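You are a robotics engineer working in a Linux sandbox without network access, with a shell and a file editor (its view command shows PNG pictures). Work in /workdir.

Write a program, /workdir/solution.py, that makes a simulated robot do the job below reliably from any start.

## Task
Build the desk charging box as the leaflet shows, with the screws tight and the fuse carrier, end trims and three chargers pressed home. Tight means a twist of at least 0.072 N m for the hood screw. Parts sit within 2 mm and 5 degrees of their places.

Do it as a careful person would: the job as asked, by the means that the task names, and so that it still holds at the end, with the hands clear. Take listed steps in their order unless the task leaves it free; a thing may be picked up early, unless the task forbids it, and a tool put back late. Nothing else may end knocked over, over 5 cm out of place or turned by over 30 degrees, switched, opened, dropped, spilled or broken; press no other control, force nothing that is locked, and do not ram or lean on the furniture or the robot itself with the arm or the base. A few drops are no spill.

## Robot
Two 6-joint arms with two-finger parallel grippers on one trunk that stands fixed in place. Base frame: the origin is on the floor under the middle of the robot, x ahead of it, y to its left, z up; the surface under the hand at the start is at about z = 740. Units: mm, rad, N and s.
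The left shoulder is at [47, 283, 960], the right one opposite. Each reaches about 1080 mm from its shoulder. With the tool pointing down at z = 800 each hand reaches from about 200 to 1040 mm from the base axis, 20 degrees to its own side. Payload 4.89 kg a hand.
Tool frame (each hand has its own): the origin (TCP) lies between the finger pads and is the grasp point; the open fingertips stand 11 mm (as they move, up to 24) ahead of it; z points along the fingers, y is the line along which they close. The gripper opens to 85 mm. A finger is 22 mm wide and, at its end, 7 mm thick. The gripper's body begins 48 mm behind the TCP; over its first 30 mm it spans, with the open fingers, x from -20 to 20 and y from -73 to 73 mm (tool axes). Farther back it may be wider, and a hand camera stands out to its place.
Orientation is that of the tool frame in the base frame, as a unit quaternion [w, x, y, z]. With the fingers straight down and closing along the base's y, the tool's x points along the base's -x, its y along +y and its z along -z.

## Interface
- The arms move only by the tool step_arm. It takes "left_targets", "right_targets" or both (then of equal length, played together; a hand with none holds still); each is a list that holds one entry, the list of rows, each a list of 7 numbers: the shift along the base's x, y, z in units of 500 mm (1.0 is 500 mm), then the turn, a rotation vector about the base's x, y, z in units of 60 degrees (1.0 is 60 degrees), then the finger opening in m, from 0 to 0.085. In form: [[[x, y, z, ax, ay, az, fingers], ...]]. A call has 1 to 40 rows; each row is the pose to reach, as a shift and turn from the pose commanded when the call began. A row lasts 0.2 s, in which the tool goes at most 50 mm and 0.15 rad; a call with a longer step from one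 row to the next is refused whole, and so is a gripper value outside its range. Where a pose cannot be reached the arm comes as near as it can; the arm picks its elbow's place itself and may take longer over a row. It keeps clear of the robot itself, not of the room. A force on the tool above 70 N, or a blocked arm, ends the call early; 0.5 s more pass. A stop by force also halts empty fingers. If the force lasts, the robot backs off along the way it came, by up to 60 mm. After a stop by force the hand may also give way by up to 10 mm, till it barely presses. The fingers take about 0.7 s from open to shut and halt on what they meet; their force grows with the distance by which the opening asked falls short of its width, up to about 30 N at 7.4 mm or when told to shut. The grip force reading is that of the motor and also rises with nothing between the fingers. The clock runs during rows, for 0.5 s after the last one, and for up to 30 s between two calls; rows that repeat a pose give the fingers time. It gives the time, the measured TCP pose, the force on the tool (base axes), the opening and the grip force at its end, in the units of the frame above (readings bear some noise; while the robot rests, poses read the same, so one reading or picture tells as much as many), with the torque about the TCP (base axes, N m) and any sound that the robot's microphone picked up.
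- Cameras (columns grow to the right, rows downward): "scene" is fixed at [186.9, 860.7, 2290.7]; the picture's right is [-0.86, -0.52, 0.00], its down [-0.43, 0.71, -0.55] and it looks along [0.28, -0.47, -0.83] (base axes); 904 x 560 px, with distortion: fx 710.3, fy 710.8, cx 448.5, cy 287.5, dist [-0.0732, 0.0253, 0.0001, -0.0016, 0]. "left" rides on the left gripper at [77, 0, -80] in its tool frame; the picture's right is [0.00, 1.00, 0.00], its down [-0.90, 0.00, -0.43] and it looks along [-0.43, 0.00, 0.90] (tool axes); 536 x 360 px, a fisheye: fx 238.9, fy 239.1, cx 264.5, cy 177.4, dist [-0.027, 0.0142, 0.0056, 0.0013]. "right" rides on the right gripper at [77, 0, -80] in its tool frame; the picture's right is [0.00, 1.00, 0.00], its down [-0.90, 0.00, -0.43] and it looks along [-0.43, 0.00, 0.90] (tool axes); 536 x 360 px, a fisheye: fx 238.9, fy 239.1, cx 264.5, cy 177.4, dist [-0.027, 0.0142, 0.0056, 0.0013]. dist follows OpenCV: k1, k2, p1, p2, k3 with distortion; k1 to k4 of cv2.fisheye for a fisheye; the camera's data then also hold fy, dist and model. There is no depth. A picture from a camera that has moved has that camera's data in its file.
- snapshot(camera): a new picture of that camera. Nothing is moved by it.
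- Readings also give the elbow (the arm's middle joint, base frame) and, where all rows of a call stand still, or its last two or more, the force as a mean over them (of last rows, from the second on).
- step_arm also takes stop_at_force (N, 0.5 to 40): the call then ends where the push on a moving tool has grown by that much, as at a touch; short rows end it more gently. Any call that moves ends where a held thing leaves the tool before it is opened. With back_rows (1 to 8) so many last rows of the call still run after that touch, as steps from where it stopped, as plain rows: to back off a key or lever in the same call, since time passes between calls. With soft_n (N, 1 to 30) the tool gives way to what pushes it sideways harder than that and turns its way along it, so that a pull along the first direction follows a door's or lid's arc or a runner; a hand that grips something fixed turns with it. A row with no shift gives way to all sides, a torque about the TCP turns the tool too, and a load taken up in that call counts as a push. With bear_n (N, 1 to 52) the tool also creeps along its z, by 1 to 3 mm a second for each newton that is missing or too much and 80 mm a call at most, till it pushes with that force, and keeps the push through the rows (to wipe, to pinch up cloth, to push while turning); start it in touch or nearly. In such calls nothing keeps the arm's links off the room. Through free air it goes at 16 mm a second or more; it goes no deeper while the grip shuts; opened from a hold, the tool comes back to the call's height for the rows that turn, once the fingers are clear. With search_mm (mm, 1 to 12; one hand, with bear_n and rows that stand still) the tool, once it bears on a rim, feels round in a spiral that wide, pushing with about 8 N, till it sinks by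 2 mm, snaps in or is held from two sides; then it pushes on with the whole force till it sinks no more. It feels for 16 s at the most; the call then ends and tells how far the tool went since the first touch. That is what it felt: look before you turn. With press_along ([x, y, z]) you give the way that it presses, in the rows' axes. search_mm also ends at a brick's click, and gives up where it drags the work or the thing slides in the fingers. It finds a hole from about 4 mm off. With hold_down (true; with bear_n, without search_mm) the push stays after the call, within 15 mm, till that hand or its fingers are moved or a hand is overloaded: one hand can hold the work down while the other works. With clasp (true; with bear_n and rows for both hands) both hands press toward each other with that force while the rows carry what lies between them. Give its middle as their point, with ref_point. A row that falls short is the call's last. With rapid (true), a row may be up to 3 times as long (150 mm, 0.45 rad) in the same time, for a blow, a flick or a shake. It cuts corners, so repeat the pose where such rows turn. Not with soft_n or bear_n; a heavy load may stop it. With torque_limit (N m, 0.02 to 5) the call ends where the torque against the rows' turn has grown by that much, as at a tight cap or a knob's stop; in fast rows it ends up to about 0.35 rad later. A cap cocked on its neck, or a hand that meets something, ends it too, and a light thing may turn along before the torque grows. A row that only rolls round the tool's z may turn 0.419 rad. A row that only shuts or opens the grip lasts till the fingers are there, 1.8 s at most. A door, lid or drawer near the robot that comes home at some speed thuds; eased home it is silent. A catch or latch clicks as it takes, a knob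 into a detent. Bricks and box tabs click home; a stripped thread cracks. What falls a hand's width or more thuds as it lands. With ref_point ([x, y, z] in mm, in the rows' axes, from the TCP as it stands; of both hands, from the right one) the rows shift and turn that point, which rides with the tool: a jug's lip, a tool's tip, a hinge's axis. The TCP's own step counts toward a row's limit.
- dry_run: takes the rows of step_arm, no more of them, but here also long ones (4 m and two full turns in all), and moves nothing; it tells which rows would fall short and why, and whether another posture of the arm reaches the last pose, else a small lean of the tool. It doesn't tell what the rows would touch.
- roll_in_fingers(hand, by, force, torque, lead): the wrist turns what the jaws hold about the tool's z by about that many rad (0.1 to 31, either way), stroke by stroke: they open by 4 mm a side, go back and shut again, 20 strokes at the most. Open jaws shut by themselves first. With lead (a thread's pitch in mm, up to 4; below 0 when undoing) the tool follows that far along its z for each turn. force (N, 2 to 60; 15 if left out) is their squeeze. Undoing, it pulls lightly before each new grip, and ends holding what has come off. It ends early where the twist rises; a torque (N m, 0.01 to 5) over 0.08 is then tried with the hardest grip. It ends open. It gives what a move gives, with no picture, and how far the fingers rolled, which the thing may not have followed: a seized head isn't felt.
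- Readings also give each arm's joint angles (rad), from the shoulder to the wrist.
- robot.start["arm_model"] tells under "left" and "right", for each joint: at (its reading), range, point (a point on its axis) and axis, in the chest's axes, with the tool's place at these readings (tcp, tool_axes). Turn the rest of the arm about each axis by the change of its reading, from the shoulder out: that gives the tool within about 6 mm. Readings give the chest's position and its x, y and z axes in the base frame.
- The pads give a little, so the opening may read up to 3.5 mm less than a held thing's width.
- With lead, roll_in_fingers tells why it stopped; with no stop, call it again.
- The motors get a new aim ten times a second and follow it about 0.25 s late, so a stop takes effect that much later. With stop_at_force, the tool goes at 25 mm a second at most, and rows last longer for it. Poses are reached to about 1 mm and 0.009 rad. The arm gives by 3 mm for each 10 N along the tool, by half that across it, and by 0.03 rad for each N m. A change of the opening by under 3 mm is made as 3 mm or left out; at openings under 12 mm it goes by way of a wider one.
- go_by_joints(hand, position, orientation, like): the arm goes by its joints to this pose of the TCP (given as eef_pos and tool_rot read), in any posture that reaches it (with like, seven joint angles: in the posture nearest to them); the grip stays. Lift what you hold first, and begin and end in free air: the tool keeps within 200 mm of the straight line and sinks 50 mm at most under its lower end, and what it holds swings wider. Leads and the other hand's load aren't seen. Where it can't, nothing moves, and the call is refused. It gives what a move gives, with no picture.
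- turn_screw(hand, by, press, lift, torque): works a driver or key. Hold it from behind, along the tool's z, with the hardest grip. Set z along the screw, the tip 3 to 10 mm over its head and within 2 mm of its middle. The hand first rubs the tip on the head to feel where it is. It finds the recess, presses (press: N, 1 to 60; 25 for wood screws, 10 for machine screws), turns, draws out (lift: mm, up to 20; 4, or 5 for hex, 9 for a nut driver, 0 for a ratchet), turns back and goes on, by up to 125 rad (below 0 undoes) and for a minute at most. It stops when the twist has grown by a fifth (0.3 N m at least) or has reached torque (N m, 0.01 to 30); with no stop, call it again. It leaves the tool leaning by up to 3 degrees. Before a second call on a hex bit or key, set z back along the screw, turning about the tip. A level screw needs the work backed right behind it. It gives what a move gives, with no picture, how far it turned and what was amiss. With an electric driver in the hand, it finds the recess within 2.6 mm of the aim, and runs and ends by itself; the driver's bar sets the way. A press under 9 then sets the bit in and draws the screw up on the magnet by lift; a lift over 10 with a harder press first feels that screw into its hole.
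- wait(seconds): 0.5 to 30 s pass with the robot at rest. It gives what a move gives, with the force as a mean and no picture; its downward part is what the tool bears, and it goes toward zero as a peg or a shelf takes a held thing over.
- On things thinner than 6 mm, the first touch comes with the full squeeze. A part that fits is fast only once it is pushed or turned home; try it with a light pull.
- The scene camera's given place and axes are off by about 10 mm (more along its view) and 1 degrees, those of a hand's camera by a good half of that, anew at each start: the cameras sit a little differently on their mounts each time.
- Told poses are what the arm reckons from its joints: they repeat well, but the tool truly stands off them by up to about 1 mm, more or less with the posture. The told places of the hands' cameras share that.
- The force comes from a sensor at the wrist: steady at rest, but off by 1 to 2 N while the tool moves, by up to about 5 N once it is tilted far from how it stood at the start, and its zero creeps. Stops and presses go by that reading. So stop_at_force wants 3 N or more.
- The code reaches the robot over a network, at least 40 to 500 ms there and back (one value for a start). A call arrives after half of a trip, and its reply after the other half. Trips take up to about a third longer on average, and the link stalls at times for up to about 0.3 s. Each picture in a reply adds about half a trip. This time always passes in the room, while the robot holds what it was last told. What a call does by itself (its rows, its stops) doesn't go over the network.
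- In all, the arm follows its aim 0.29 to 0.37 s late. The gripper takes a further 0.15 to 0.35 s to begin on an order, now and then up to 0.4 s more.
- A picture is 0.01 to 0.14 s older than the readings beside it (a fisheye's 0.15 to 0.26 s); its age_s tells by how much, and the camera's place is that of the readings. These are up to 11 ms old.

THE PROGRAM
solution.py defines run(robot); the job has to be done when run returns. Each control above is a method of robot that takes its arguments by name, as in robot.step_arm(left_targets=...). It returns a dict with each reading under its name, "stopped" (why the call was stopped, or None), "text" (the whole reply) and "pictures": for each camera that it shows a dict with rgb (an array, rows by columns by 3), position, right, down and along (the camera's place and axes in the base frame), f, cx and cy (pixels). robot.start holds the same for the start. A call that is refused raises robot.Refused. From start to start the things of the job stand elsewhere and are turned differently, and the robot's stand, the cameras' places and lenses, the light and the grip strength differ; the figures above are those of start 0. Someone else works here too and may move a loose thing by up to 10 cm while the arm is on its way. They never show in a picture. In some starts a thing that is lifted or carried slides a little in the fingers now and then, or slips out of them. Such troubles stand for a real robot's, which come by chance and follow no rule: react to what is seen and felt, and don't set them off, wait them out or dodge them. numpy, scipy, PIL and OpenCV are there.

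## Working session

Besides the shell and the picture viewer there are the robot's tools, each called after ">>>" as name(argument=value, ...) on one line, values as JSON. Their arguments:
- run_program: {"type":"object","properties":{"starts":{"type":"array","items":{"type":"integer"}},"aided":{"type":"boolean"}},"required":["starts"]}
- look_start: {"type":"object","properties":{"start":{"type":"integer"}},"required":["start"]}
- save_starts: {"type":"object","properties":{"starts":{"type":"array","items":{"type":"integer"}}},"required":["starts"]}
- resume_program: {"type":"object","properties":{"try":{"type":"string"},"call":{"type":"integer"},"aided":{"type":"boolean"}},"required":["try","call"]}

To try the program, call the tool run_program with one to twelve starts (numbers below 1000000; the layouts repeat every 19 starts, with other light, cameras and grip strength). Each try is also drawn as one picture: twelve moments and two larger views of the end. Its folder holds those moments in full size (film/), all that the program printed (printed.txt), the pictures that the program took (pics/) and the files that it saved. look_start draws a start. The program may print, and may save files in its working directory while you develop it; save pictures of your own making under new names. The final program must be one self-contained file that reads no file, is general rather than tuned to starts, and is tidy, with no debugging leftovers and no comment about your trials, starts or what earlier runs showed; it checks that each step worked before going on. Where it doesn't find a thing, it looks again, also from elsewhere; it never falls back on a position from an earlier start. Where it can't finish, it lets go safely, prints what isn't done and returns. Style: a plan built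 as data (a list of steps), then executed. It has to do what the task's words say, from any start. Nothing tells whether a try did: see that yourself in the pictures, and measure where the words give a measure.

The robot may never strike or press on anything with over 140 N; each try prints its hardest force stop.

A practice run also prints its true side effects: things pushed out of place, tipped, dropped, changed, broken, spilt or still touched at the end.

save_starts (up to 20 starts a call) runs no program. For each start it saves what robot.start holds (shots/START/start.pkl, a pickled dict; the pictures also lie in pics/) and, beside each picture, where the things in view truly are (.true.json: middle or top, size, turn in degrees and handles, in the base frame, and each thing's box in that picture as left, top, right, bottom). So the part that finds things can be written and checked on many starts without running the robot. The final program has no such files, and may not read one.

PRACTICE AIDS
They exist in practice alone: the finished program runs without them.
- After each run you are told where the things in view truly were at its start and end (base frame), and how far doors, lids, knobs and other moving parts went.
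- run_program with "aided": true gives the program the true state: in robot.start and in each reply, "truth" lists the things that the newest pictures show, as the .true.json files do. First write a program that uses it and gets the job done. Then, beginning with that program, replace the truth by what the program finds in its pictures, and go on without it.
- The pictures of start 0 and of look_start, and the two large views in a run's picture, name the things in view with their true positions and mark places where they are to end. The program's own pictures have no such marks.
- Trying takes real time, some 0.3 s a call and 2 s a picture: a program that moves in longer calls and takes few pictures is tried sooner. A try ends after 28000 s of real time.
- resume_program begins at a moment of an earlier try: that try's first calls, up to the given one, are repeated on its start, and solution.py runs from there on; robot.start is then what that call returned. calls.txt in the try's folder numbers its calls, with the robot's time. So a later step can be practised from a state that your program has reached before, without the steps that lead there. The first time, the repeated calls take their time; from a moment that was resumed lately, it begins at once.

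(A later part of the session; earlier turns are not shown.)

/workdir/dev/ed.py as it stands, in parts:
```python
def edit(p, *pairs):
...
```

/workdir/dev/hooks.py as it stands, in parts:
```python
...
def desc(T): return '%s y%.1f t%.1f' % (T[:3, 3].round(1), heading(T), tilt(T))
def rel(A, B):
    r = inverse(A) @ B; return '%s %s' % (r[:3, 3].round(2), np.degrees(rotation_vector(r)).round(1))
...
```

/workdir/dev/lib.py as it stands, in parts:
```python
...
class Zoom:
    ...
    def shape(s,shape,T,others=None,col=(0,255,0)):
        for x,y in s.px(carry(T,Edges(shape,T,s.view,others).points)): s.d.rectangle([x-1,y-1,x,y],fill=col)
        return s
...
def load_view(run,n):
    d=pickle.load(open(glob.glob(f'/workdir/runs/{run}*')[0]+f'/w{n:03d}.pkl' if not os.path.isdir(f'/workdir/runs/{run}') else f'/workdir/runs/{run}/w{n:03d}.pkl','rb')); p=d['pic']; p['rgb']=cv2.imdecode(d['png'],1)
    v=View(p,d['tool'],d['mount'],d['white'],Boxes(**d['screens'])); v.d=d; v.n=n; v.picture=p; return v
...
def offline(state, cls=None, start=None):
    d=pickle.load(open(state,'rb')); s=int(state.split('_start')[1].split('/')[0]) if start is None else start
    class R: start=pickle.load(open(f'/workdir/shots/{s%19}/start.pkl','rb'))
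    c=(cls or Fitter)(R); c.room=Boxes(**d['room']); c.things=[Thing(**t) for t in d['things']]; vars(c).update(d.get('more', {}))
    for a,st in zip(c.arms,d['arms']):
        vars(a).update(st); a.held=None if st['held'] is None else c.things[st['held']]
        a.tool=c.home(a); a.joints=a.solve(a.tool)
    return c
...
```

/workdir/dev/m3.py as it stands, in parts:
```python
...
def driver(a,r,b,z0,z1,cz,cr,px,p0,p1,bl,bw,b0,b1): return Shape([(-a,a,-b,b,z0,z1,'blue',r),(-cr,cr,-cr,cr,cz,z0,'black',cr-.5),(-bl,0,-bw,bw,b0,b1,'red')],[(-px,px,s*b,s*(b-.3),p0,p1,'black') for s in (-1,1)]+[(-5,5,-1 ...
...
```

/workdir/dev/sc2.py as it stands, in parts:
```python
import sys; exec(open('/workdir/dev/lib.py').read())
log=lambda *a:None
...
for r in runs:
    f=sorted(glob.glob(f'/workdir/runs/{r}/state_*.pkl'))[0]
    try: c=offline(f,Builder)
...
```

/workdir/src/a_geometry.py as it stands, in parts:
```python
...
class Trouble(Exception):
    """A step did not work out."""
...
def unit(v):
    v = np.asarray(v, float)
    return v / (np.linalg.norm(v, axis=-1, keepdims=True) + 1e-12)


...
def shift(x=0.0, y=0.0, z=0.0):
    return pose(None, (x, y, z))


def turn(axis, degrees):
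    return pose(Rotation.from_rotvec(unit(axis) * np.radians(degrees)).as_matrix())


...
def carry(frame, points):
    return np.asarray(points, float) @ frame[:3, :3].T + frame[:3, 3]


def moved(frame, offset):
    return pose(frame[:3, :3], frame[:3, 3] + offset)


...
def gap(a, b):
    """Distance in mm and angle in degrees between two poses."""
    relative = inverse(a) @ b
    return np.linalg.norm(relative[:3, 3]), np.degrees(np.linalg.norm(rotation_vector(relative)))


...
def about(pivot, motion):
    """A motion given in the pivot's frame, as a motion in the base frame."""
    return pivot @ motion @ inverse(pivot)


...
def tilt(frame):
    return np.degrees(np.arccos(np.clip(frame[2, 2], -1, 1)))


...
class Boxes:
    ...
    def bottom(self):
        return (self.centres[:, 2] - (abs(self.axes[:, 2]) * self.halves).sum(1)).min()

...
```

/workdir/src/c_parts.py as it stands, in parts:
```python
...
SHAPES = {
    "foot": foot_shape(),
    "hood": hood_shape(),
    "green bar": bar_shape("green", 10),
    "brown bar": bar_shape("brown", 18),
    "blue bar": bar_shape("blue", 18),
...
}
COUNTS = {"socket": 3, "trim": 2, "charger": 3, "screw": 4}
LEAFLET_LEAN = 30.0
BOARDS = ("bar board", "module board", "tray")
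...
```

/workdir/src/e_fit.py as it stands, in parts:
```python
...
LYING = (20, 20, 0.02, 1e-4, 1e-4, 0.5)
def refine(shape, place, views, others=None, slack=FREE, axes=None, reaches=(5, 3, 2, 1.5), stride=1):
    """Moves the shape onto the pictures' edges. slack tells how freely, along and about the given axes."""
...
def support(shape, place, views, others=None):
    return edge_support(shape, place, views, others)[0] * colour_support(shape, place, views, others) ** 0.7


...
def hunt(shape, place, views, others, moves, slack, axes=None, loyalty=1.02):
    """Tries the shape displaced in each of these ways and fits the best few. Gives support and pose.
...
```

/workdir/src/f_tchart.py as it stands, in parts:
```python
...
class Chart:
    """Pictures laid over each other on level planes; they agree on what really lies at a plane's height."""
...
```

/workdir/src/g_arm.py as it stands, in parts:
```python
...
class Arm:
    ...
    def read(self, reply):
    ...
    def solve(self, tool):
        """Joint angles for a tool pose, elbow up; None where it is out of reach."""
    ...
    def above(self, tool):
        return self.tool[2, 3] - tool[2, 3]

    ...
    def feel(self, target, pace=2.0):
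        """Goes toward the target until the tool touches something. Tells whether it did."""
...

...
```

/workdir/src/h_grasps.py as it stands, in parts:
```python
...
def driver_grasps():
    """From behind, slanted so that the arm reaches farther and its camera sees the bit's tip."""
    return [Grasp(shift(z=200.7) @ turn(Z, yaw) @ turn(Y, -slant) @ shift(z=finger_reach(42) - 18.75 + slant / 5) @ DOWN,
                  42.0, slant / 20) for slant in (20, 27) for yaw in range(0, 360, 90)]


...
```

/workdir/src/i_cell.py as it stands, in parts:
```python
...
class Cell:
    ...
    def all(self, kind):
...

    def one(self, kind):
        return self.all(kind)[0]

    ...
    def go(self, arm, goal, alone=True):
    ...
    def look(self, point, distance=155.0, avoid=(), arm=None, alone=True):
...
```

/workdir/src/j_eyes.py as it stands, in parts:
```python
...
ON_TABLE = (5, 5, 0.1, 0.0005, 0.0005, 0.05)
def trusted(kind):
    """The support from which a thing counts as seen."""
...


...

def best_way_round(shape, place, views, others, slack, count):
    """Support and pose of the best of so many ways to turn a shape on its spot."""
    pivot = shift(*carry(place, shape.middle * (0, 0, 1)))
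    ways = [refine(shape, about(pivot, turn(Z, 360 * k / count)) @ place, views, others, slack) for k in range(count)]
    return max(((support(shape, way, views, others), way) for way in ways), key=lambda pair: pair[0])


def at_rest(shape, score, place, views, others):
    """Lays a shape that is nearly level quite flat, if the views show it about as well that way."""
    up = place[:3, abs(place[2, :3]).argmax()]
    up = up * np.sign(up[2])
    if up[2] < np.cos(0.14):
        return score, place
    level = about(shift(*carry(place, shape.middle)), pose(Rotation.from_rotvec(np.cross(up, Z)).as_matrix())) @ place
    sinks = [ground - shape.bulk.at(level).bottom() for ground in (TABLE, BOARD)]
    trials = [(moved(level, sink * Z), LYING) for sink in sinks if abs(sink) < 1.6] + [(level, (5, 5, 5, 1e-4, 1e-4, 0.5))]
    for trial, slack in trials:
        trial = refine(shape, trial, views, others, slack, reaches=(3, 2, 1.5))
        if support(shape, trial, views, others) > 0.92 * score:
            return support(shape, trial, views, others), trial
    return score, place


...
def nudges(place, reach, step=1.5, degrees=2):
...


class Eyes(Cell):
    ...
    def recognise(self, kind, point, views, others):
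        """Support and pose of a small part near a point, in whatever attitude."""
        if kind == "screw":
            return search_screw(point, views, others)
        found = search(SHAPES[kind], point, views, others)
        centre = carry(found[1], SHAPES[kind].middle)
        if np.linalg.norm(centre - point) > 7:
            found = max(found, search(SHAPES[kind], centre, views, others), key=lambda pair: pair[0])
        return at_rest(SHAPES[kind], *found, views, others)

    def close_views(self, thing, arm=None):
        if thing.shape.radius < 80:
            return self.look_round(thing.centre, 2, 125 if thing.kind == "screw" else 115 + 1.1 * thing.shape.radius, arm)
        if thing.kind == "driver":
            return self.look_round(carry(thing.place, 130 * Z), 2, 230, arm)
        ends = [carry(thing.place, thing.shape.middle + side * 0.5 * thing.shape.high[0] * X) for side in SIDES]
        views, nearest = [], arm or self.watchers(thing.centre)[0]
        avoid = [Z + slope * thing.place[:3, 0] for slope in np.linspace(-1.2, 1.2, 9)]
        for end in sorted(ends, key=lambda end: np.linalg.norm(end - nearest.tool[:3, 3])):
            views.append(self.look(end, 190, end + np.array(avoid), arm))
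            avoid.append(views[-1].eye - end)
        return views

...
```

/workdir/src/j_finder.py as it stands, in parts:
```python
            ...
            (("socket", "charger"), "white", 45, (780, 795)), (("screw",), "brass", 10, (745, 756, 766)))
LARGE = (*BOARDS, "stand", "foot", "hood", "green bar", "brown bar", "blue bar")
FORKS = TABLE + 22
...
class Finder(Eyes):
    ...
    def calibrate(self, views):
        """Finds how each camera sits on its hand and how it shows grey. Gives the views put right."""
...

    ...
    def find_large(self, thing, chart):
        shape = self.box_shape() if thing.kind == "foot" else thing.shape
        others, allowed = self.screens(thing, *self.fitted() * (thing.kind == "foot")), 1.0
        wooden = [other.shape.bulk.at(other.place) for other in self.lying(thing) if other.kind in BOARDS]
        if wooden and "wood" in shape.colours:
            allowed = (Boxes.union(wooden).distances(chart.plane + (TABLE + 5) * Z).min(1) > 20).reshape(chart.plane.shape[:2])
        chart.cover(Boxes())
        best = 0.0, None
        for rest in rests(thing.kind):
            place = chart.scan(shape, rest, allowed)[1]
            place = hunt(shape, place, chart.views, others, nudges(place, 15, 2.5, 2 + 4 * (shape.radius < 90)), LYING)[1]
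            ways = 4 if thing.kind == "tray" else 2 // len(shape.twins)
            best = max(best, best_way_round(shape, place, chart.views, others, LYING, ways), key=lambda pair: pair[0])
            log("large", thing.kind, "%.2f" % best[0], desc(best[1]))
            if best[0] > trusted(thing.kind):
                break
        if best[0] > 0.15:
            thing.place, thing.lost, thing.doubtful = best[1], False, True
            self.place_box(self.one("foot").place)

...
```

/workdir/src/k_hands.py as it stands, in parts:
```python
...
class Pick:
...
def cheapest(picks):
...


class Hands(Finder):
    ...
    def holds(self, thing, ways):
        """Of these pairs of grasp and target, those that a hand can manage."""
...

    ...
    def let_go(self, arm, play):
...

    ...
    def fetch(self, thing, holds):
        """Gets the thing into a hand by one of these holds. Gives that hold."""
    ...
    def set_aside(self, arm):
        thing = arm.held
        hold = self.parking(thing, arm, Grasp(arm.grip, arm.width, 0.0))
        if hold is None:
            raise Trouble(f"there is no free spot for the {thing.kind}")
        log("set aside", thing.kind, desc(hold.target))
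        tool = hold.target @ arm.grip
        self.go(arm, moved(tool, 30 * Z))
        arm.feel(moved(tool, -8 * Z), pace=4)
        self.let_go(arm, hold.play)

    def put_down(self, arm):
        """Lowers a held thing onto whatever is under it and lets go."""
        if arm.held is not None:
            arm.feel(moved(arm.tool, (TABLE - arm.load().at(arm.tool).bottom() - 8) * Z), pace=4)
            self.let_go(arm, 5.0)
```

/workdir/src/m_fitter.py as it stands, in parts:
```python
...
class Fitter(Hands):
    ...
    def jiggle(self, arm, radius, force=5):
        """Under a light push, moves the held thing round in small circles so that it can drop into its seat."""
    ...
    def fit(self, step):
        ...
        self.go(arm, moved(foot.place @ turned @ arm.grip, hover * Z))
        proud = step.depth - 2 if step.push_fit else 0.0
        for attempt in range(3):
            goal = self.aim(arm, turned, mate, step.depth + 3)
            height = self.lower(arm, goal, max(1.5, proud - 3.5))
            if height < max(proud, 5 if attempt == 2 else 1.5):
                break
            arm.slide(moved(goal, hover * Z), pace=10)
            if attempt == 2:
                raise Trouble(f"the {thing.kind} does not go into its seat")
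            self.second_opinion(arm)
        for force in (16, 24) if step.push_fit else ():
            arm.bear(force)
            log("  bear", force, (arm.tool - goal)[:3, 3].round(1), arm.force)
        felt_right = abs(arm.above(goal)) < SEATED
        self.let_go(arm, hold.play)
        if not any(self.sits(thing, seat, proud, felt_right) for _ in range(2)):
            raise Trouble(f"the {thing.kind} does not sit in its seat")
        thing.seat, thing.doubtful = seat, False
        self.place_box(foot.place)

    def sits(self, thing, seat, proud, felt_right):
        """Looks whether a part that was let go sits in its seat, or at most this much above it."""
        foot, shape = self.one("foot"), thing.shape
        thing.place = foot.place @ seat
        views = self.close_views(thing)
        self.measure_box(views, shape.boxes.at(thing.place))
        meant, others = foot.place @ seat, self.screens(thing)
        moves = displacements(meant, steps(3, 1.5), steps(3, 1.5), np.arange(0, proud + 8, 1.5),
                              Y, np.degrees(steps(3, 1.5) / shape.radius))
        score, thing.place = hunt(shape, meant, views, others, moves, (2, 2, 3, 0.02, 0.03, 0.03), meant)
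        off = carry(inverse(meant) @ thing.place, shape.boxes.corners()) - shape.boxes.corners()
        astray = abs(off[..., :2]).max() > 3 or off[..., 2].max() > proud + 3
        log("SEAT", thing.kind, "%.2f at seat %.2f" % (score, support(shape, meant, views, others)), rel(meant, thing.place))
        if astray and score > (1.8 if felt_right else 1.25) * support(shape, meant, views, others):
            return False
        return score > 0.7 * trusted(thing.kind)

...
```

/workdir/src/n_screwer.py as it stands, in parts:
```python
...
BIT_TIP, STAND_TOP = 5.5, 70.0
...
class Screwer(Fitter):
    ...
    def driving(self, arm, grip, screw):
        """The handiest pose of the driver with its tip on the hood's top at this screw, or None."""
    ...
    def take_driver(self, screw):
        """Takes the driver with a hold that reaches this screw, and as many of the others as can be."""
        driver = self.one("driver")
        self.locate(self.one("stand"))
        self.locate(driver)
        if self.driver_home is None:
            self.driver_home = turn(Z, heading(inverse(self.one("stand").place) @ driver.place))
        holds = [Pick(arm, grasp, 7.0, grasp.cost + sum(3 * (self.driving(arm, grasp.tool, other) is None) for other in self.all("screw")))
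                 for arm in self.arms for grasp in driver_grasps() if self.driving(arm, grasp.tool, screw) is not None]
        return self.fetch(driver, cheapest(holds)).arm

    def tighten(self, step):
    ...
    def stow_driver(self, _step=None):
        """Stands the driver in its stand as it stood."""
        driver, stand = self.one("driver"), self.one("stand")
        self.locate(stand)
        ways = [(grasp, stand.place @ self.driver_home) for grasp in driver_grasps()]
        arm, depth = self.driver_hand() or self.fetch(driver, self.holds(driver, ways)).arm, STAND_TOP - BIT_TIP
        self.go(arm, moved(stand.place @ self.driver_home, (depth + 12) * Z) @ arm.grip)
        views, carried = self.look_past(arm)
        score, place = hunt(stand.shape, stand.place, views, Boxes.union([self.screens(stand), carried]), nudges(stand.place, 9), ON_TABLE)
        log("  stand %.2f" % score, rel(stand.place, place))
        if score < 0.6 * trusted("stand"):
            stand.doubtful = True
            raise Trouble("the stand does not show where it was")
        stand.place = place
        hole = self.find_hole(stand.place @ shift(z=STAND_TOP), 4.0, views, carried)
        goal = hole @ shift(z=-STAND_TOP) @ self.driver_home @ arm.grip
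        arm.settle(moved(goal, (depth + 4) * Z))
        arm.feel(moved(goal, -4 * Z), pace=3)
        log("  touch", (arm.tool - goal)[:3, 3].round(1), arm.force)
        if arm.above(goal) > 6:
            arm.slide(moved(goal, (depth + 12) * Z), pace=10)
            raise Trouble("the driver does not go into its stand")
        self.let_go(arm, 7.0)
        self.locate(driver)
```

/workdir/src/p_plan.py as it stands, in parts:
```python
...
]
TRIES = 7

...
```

View /workdir/pics/a.png

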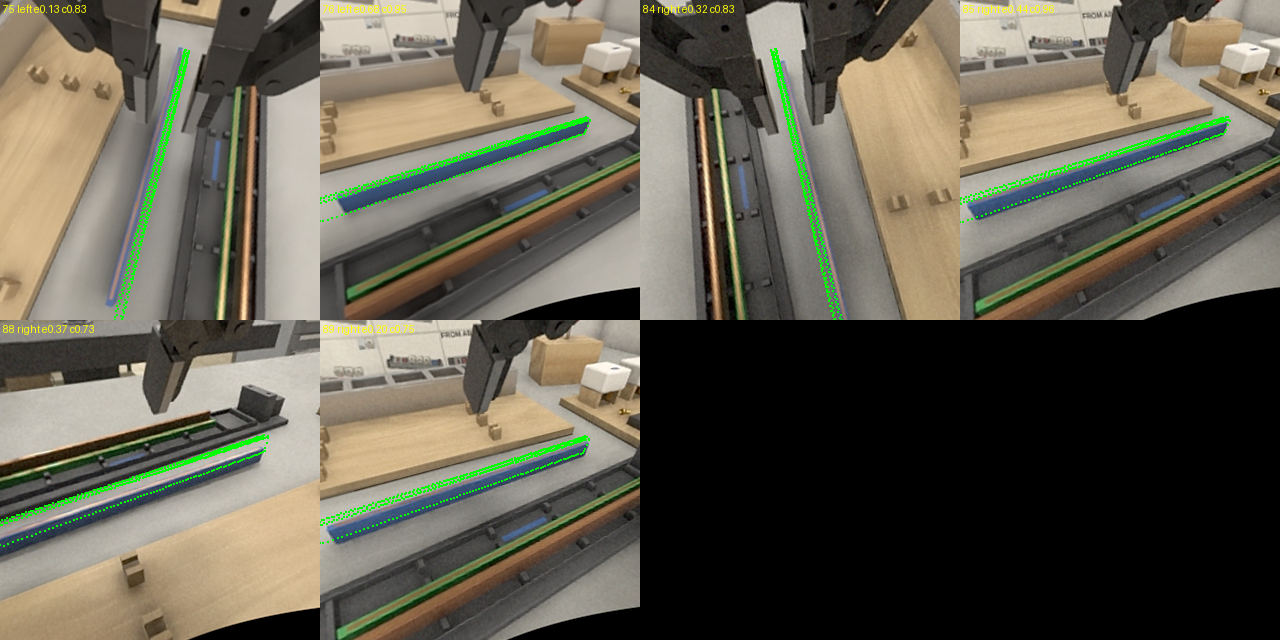

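```bash
cd /workdir && cat > /tmp/e.py <<'EOF'
exec(open('/workdir/dev/ed.py').read())
edit('src/j_eyes.py',
 ('''        avoid = [Z + slope * thing.place[:3, 0] for slope in np.linspace(-1.2, 1.2, 9)]
''', '''        along = np.linspace(-1.2, 1.2, 9)[:, None] * thing.place[:3, 0]
        avoid = Z + along
'''),
 ('''            views.append(self.look(end, 190, end + np.array(avoid), arm))
            avoid.append(views[-1].eye - end)
''', '''            views.append(self.look(end, 190, end + avoid, arm))
            avoid = np.r_[avoid, unit(views[-1].eye - end) + along]
'''),
 ('''        return at_rest(SHAPES[kind], *found, views, others)
''', '''        score, place = at_rest(SHAPES[kind], *found, views, others)
        return score, place @ TRIM_OVER if kind == "trim" and tilt(place) > 95 else place
'''),
 ('''                               key=lambda pair: pair[0])
        else:
''', '''                               key=lambda pair: pair[0])
            if thing.kind == "trim" and place[:3, 2] @ thing.place[:3, 2] < -0.7:
                place = place @ TRIM_OVER
        else:
'''))
edit('src/c_parts.py',
 ('''COUNTS = {''', '''TRIM_OVER = shift(z=12) @ turn(Y, 180)  # a trim looks the same either way up
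COUNTS = {'''))
edit('src/m_fitter.py',
 ('''            if attempt == 2:
                raise Trouble(f"the {thing.kind} does not go into its seat")
''', '''            if attempt == 2:
                if thing.kind == "trim":
                    arm.grip = TRIM_OVER @ arm.grip
                raise Trouble(f"the {thing.kind} does not go into its seat")
'''),
 ('''        if astray and score >''', '''        if thing.kind == "socket":
            turned = best_way_round(shape, thing.place, views, others, ON_TABLE, 4)[1]
            log("  way round", rel(thing.place, turned))
            if gap(turned, thing.place)[1] > 45:
                thing.place = turned
                return False
        if astray and score >'''))
edit('src/j_finder.py',
 ('''LARGE = (*BOARDS, "stand", "foot", "hood", "green bar", "brown bar", "blue bar")''',
  '''LARGE = ("foot", "hood", "green bar", "brown bar", "blue bar", *BOARDS, "stand")'''),
 ('''            place = hunt(shape, place, chart.views, others, nudges(place, 15, 2.5, 2 + 4 * (shape.radius < 90)), LYING)[1]
            ways = 4 if thing.kind == "tray" else 2 // len(shape.twins)
            best = max(best, best_way_round(shape, place, chart.views, others, LYING, ways), key=lambda pair: pair[0])
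            log("large", thing.kind, "%.2f" % best[0], desc(best[1]))
            if best[0] > trusted(thing.kind):
                break
''', '''            reach, ways = 75 if thing.kind in BOARDS else 15, 4 if thing.kind == "tray" else 2 // len(shape.twins)
            for way in ways_round(shape, place, ways):
                moves = nudges(shift(*place[:3, 3]), reach, 2.5, 2 + 4 * (shape.radius < 90))
                best = max(best, hunt(shape, way, chart.views, others, moves, LYING), key=lambda pair: pair[0])
            log("large", thing.kind, "%.2f" % best[0], desc(best[1]))
            if best[0] > trusted(thing.kind) and not self.surveyed:
                break
'''))
edit('src/j_eyes.py',
 (('def best_way_round(', 'def at_rest'), '''def ways_round(shape, place, count):
    """So many ways to turn a shape on its spot."""
    pivot = shift(*carry(place, shape.middle * (0, 0, 1)))
    return [about(pivot, turn(Z, 360 * k / count)) @ place for k in range(count)]


def best_way_round(shape, place, views, others, slack, count):
    ways = [refine(shape, way, views, others, slack) for way in ways_round(shape, place, count)]
    return max(((support(shape, way, views, others), way) for way in ways), key=lambda pair: pair[0])


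'''))
edit('src/p_plan.py', ('TRIES = 7', 'TRIES = 10'))
edit('src/k_hands.py',
 ('''        arm.feel(moved(tool, -8 * Z), pace=4)
        self.let_go(arm, hold.play)
''', '''        if not arm.feel(moved(tool, 8 * Z), pace=5):
            arm.feel(moved(tool, -8 * Z), pace=1)
        self.let_go(arm, hold.play)
'''),
 ('.bottom() - 8) * Z), pace=4)', '.bottom() - 8) * Z), pace=2)'))
edit('src/h_grasps.py', ('for slant in (20, 27) for', 'for slant in (20, 27, 33) for'))
edit('src/n_screwer.py',
 ('''        holds = [Pick(arm, grasp, 7.0, grasp.cost + sum(3 * (self.driving(arm, grasp.tool, other) is None) for other in self.all("screw")))
                 for arm in self.arms for grasp in driver_grasps() if self.driving(arm, grasp.tool, screw) is not None]
        return self.fetch(driver, cheapest(holds)).arm
''', '''        holds = []
        for arm, grasp in itertools.product(self.arms, driver_grasps()):
            missed = [other for other in self.all("screw") if self.driving(arm, grasp.tool, other) is None]
            stretched = arm.solve(moved(driver.place @ grasp.tool, 105 * Z)) is None
            if screw not in missed:
                holds.append(Pick(arm, grasp, 7.0, grasp.cost + 3 * len(missed) + stretched))
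        return self.fetch(driver, cheapest(holds)).arm
'''),
 ('''        self.go(arm, moved(stand.place @ self.driver_home, (depth + 12) * Z) @ arm.grip)
''', '''        ways = [self.driver_home @ turn(Z, yaw) for yaw in (0, 10, -10, 20, -20)]
        home = next((way for height in (depth + 20, depth + 12) for way in ways
                     if arm.solve(moved(stand.place @ way @ arm.grip, height * Z)) is not None), ways[0])
        self.go(arm, moved(stand.place @ home @ arm.grip, (depth + 12) * Z))
'''),
 ('''shift(z=-STAND_TOP) @ self.driver_home @ arm.grip''', '''shift(z=-STAND_TOP) @ home @ arm.grip'''),
 ('''        log("  touch", (arm.tool - goal)[:3, 3].round(1), arm.force)
        if arm.above(goal) > 6:
''', '''        log("  touch", (arm.tool - goal)[:3, 3].round(1), arm.force)
        for radius in (1.5, 2.5):
            if arm.above(goal) > 6:
                self.jiggle(arm, radius)
                arm.feel(moved(arm.tool, -(arm.above(goal) + 4) * Z), pace=3)
                log("  jiggled", (arm.tool - goal)[:3, 3].round(1), arm.force)
        if arm.above(goal) > 6:
'''))
EOF
python3 /tmp/e.py && dev/build.sh dev/hooks.py dev/full.py && cat > dev/t8.py <<'EOF'
"""t8.py RUN : large things of the survey, offline"""
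import sys; exec(open('/workdir/dev/lib.py').read())
r=sys.argv[1]; out=[]
log=lambda *a: out.append(' '.join(map(str,a[1:3]))+' '+str(a[3]).replace('yaw','').replace('tilt 0.0','').replace('740.','').replace('p ','')) if a[0]=='large' and (a[1] in BOARDS or float(a[2])<.45) else None
V=[load_view(r,n) for n in range(8)]
c=offline(sorted(glob.glob(f'/workdir/runs/{r}/state_*.pkl'))[0],Builder); c.surveyed=False
for t in c.things: t.lost=True
for v in V: v.arm=c.left if v.d['hand']=='left' else c.right
V=c.calibrate(V); ch=Chart(V,shift(),(380,1150),(-700,720)); t0=time.time()
for k in LARGE: c.find_large(c.one(k),ch)
print(r[4:],'|'.join(' '.join(o.split()) for o in out),'%.0fs'%(time.time()-t0))
EOF
nproc; for r in 034_start57 034_start58 033_start14 033_start12 034_start69 033_start8 034_start60 033_start11; do echo $r; done | OMP_NUM_THREADS=1 xargs -P4 -n1 python3 dev/t8.py
```

```text
2877 solution.py
2
start12 bar board 0.74 [778.2 -15.4 ] 0.0|module board 0.51 [693.1 321.8 ] 174.5|tray 0.41 [ 663.9 -359.9 ] 0.2 90s
start58 bar board 0.63 [777.8 -15.1 ] -0.2|module board 0.49 [692.4 326.7 ] 1.0|tray 0.40 [ 663.3 -359.9 ] 0.1|stand 0.39 [ 844.4 -360.6 ] -179.0 92s
start57 bar board 0.65 [879.2 -14.5 ] -0.1|module board 0.48 [801. 331.1 ] 2.8|tray 0.43 [ 763.9 -360.8 ] -0.6 94s
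start14 bar board 0.69 [828.4 34.5 ] -0.0|module board 0.57 [749.9 379. ] -0.1|tray 0.42 [ 714.3 -309.7 ] -0.0 96s
start11 bar board 0.62 [778.2 -65.7 ] 0.0|module board 0.57 [699.4 279.7 ] 179.7|tray 0.40 [ 658.9 -408.9 ] 9.8 87s
start69 bar board 0.60 [778.2 -15.1 ] 0.0|module board 0.44 [692.9 322.5 ] 174.4|tray 0.33 [ 663.9 -359.4 ] 0.1 93s
start8 bar board 0.63 [779.1 86.3 ] -0.1|module board 0.53 [699.9 430.5 ] -0.0|tray 0.35 [ 663.9 -258.5 ] -0.0 93s
start60 bar board 0.61 [828.8 -65.5 ] 0.1|module board 0.50 [750.9 280.1 ] 0.0|tray 0.38 [ 714.6 -409.3 ] -0.1 91s
```

```bash
cd /workdir; ls; wc -l src/*.py; cat dev/build.sh; cat dev/t8.py
```

```text
dev
pics
runs
shots
solution.py
src
start0
   187 src/a_geometry.py
   125 src/b_shape.py
    96 src/c_parts.py
   119 src/d_camera.py
   373 src/e_fit.py
   105 src/f_screws.py
   119 src/f_tchart.py
   155 src/g_arm.py
   132 src/h_grasps.py
   206 src/i_cell.py
   156 src/j_eyes.py
   193 src/j_finder.py
   327 src/k_hands.py
   199 src/m_fitter.py
   212 src/n_screwer.py
    98 src/p_plan.py
  2802 total
#!/bin/bash
# build.sh [extra dev files... | state.pkl]  -> solution.py
cd /workdir; cat src/*.py > solution.py
for f in "$@"; do
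  if [[ $f == *.pkl ]]; then echo "_STATE = '$(base64 -w0 $f)'" >> solution.py; else cat $f >> solution.py; fi
done
python3 -c "import ast;ast.parse(open('/workdir/solution.py').read())" && wc -l solution.py
"""t8.py RUN : large things of the survey, offline"""
import sys; exec(open('/workdir/dev/lib.py').read())
r=sys.argv[1]; out=[]
log=lambda *a: out.append(' '.join(map(str,a[1:3]))+' '+str(a[3]).replace('yaw','').replace('tilt 0.0','').replace('740.','').replace('p ','')) if a[0]=='large' and (a[1] in BOARDS or float(a[2])<.45) else None
V=[load_view(r,n) for n in range(8)]
c=offline(sorted(glob.glob(f'/workdir/runs/{r}/state_*.pkl'))[0],Builder); c.surveyed=False
for t in c.things: t.lost=True
for v in V: v.arm=c.left if v.d['hand']=='left' else c.right
V=c.calibrate(V); ch=Chart(V,shift(),(380,1150),(-700,720)); t0=time.time()
for k in LARGE: c.find_large(c.one(k),ch)
print(r[4:],'|'.join(' '.join(o.split()) for o in out),'%.0fs'%(time.time()-t0))
```

```bash
cd /workdir; cat src/j_finder.py
```

```text
# ---------------------------------------------------------------- searching the table

# The small parts in the order of the search: their colour, their size, and the heights of their tops.
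FAMILIES = ((("fuse block",), "orange", 40, (766, 778)), (("usb",), "blue", 40, (778, 790)),
            (("switch", "trim"), "black", 36, (752, 764, 788)), (("fuse carrier",), "red", 20, (752, 764)),
            (("socket", "charger"), "white", 45, (780, 795)), (("screw",), "brass", 10, (745, 756, 766)))
LARGE = ("foot", "hood", "green bar", "brown bar", "blue bar", *BOARDS, "stand")
FORKS = TABLE + 22
TABLE_DEPTH, TABLE_WIDTH = 800, 1300

# Where furniture and tall things may stand as long as the table has not been seen.
UNSEEN = Boxes.spanning([(500, 2000, -900, 900, TABLE, 966), (890, 2000, -900, 900, TABLE, 1100), (0, 2000, -900, -565, 0, 2000)])


def rests(kind):
    """The ways in which a large thing may rest, the usual one first."""
    if kind == "driver":
        return [shift(z=ground + 21) @ turn(Y, 90) @ turn(Z, roll) @ shift(z=-170)
                for ground in (TABLE, BOARD) for roll in range(0, 360, 90)]
    if kind not in PARTS:
        return [shift(z=TABLE)]
    rolls, grounds = ((0, 90, -90, 180), (BOARD, TABLE)) if kind == "hood" else ((0, 90), (FORKS, BOARD, TABLE))
    return [shift(z=ground - SHAPES[kind].bulk.at(turn(X, roll)).bottom()) @ turn(X, roll) for roll in rolls for ground in grounds]


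class Finder(Eyes):
    """Surveys the table and finds things again that have gone astray."""

    surveyed = False

    def sweep(self, stagger=0):
        """Wide pictures of the whole table from high above."""
        views = []
        for arm, outer, inner in ((self.right, -400, -130), (self.left, 470, 170)):
            for x, y, pitch in ((630, outer, 0), (780, outer, -15), (780, inner, -15), (630, inner, 0)) * (arm.held is None):
                arm.asked = OPEN
                with contextlib.suppress(NoWay):
                    self.go(arm, shift(x - stagger, y + arm.sign * stagger, 1010) @ turn(Y, pitch) @ DOWN)
                    views.append(self.picture(arm))
        return views

    def look_over(self, points, distance):
        views = []
        for point in points:
            with contextlib.suppress(NoWay):
                views.append(self.look(point, distance))
        return views

    def calibrate(self, views):
        """Finds how each camera sits on its hand and how it shows grey. Gives the views put right."""
        for arm in self.arms:
            pictures = [view.picture for view in views if view.arm is arm]
            arm.mount = find_mount(pictures or [self.robot.start["pictures"][arm.name]])
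            arm.white = table_grey([view for view in views if view.arm is arm] or views)
        return [View(view.picture, view.tool, view.arm.mount, view.arm.white, view.screens) for view in views]

    def survey(self, _step=None):
        """Finds the furniture and every part."""
        self.room = Boxes.union([TABLE_TOP, UNSEEN])
        for thing in self.things:
            thing.lost = True
        views = self.calibrate(self.sweep(self.rng.choice((40, 70)) * (self.troubles > 0)))
        chart = Chart(views, shift(), (380, 1150), (-700, 720))
        for kind in LARGE:
            self.find_large(self.one(kind), chart)
        self.find_driver(views)
        if any(self.one(kind).lost for kind in (*BOARDS, "stand", "driver")):
            raise Trouble("the boards and the driver's stand do not all show")
        self.find_room(views)
        tray = self.one("tray").place
        views += self.look_over(carry(tray, [(-60, -70, 12), (-60, 70, 12), (50, 70, 12), (50, -70, 12)]), 215)
        self.find(self.things, views)
        self.surveyed = True

    def find_driver(self, views):
        """Looks for the driver in its stand."""
        driver, stand = self.one("driver"), self.one("stand")
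        score, place = best_way_round(driver.shape, stand.place, views, self.screens(driver), (5, 5, 2, 0.02, 0.02, 0.5), 8)
        log("driver %.2f" % score, desc(place))
        if score > trusted("driver"):
            driver.place, driver.lost, driver.doubtful = place, False, True

    def find_room(self, views):
        """Finds the leaflet behind the bars, and the walls by the dark creases at their feet."""
        leaflet, board = self.one("leaflet"), self.one("bar board").place
        board = board @ (HALF_TURN if board[0, 0] < 0 else shift())
        foot = board @ shift(SHAPES["bar board"].high[0])
        score, leaflet.place = hunt(leaflet.shape, foot @ turn(Y, LEAFLET_LEAN), views, self.screens(),
                                    nudges(foot, 48, 4, 4), (10, 10, 0.01, 1e-4, 1e-4, 0.1))
        log("leaflet %.2f" % score, desc(leaflet.place))
        if score < trusted("leaflet"):
            raise Trouble("the leaflet does not show")
        leaflet.lost = False
        frame = flat(*leaflet.place[:2, 3], 0, heading(leaflet.place))
        tray = carry(inverse(frame), self.one("tray").centre)[1]
        walls = []
        for axis, xs, ys in ((0, (100, 400), (-600, 600)), (1, (-450, 100), (tray - 500, tray - 170))):
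            chart = Chart(views, frame, xs, ys)
            chart.cover(self.obstacles().grown(8).only(np.arange(len(self.obstacles())) >= len(self.room)))
            walls.append(chart.crease(axis))
        log("walls", walls)
        behind, right = walls[0] or 130, walls[1] or tray - 230
        self.room = Boxes.union([TABLE_TOP, Boxes.spanning([(behind, 600, -1500, 1500, 0, 2000),
                                                            (-1500, 600, right - 300, right, 0, 2000)]).at(frame)])
        self.table = frame, (behind - TABLE_DEPTH + 20, behind - 30), (right + 50, right + TABLE_WIDTH - 25)

    def find_large(self, thing, chart):
        shape = self.box_shape() if thing.kind == "foot" else thing.shape
        others, allowed = self.screens(thing, *self.fitted() * (thing.kind == "foot")), 1.0
        wooden = [other.shape.bulk.at(other.place) for other in self.lying(thing) if other.kind in BOARDS]
        if wooden and "wood" in shape.colours:
            allowed = (Boxes.union(wooden).distances(chart.plane + (TABLE + 5) * Z).min(1) > 20).reshape(chart.plane.shape[:2])
        chart.cover(Boxes())
        best = 0.0, None
        for rest in rests(thing.kind):
            place = chart.scan(shape, rest, allowed)[1]
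            reach, ways = 75 if thing.kind in BOARDS else 15, 4 if thing.kind == "tray" else 2 // len(shape.twins)
            for way in ways_round(shape, place, ways):
                moves = nudges(shift(*place[:3, 3]), reach, 2.5, 2 + 4 * (shape.radius < 90))
                best = max(best, hunt(shape, way, chart.views, others, moves, LYING), key=lambda pair: pair[0])
            log("large", thing.kind, "%.2f" % best[0], desc(best[1]))
            if best[0] > trusted(thing.kind) and not self.surveyed:
                break
        if best[0] > 0.15:
            thing.place, thing.lost, thing.doubtful = best[1], False, True
            self.place_box(self.one("foot").place)

    def ground(self, point):
        """The height of what a thing would rest on at this point."""
        heights = np.arange(TABLE - 1, TABLE + 90, 2.0)
        inside = self.obstacles().distances(point * (1, 1, 0) + heights[:, None] * Z).min(1) < 0
        return heights[inside].max() + 1

    def find_small(self, wanted, chart, colour, size, heights, anywhere):
        """Looks closely at the likeliest spots of the chart until these parts, all of one colour, are found."""
        tried = []
        while any(thing.lost for thing in wanted) and len(tried) < len(wanted) + 3:
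            known = [t for t in self.lying() if t.kind not in BOARDS and (not anywhere or {colour, "grey"} & {*t.shape.colours})]
            known = [t for t in known if not (anywhere and t.kind == "hood" and colour not in ("white", "black"))]
            chart.cover(Boxes.union([t.shape.bulk.at(t.place).grown(4) for t in known]))
            point = chart.blob(colour, size, (*heights, *(np.add(heights, 40) if anywhere else ())), tried)
            if point is None:
                return
            tried.append(point)
            kinds = sorted({thing.kind for thing in wanted if thing.lost})
            points = [point + (self.ground(point) + min(SHAPES[kind].high - SHAPES[kind].low) / 2) * Z for kind in kinds]
            with contextlib.suppress(NoWay):
                views = self.look_round(points[0], 2, 125 if colour == "brass" else 155)
                found = [(*self.recognise(kind, point, views, self.screens()), kind) for kind, point in zip(kinds, points)]
                score, place, kind = max(found, key=lambda item: item[0])
                log("small", *["%s %.2f" % (k, s) for s, _, k in found], desc(place))
                centre = carry(place, SHAPES[kind].middle)
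                if score > trusted(kind) and all(np.linalg.norm(t.centre - centre) > size / 2 for t in self.lying() if t.kind in (*kinds, *[w.kind for w in wanted])):
                    thing = next(thing for thing in wanted if thing.lost and thing.kind == kind)
                    thing.place, thing.lost, thing.doubtful = place, False, False

    def charts(self, views):
        """Ever more thorough looks at the table, beginning with the given views."""
        frame, xs, ys = self.table
        yield Chart(views, *self.table, 2.5), False
        yield Chart(views, *self.table, 2.5), True
        yield Chart(self.sweep(55), *self.table, 2.5), False
        rows = [grid(np.linspace(xs[0] + 130, xs[1] - 110, 4)[::way], [y], [TABLE]) for y, way in zip(np.linspace(ys[0] + 80, ys[1] - 80, 7), SIDES * 4)]
        views = self.look_over(carry(frame, np.reshape(rows, (-1, 3))), 250)
        yield Chart(views, *self.table, 2.5), False
        yield Chart(views, *self.table, 2.5), True

    def find(self, wanted, views):
        for chart, anywhere in self.charts(views):
            for thing in wanted:
                if thing.lost and thing.kind == "driver":
                    self.find_driver(chart.views)
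                if thing.lost and thing.kind in (*LARGE, "driver") and not anywhere:
                    self.find_large(thing, chart)
            for kinds, colour, size, heights in FAMILIES:
                self.find_small([thing for thing in wanted if thing.kind in kinds], chart, colour, size, heights, anywhere)
            missing = [thing.kind for thing in wanted if thing.lost]
            if not missing:
                return
        raise Trouble("not found: " + ", ".join(missing))

    def locate(self, thing):
        """Makes sure of where a thing is, and searches for it if it has gone astray."""
        if thing.lost or (thing.doubtful and not self.examine(thing)):
            thing.lost = True
            log("searching", thing.kind)
            near = np.array([*thing.centre[:2], TABLE + 20])
            self.find([thing], self.look_round(near, 3, 260))
            if thing.doubtful and not self.examine(thing):
                thing.lost = True
                raise Trouble(f"the {thing.kind} does not show clearly")
```

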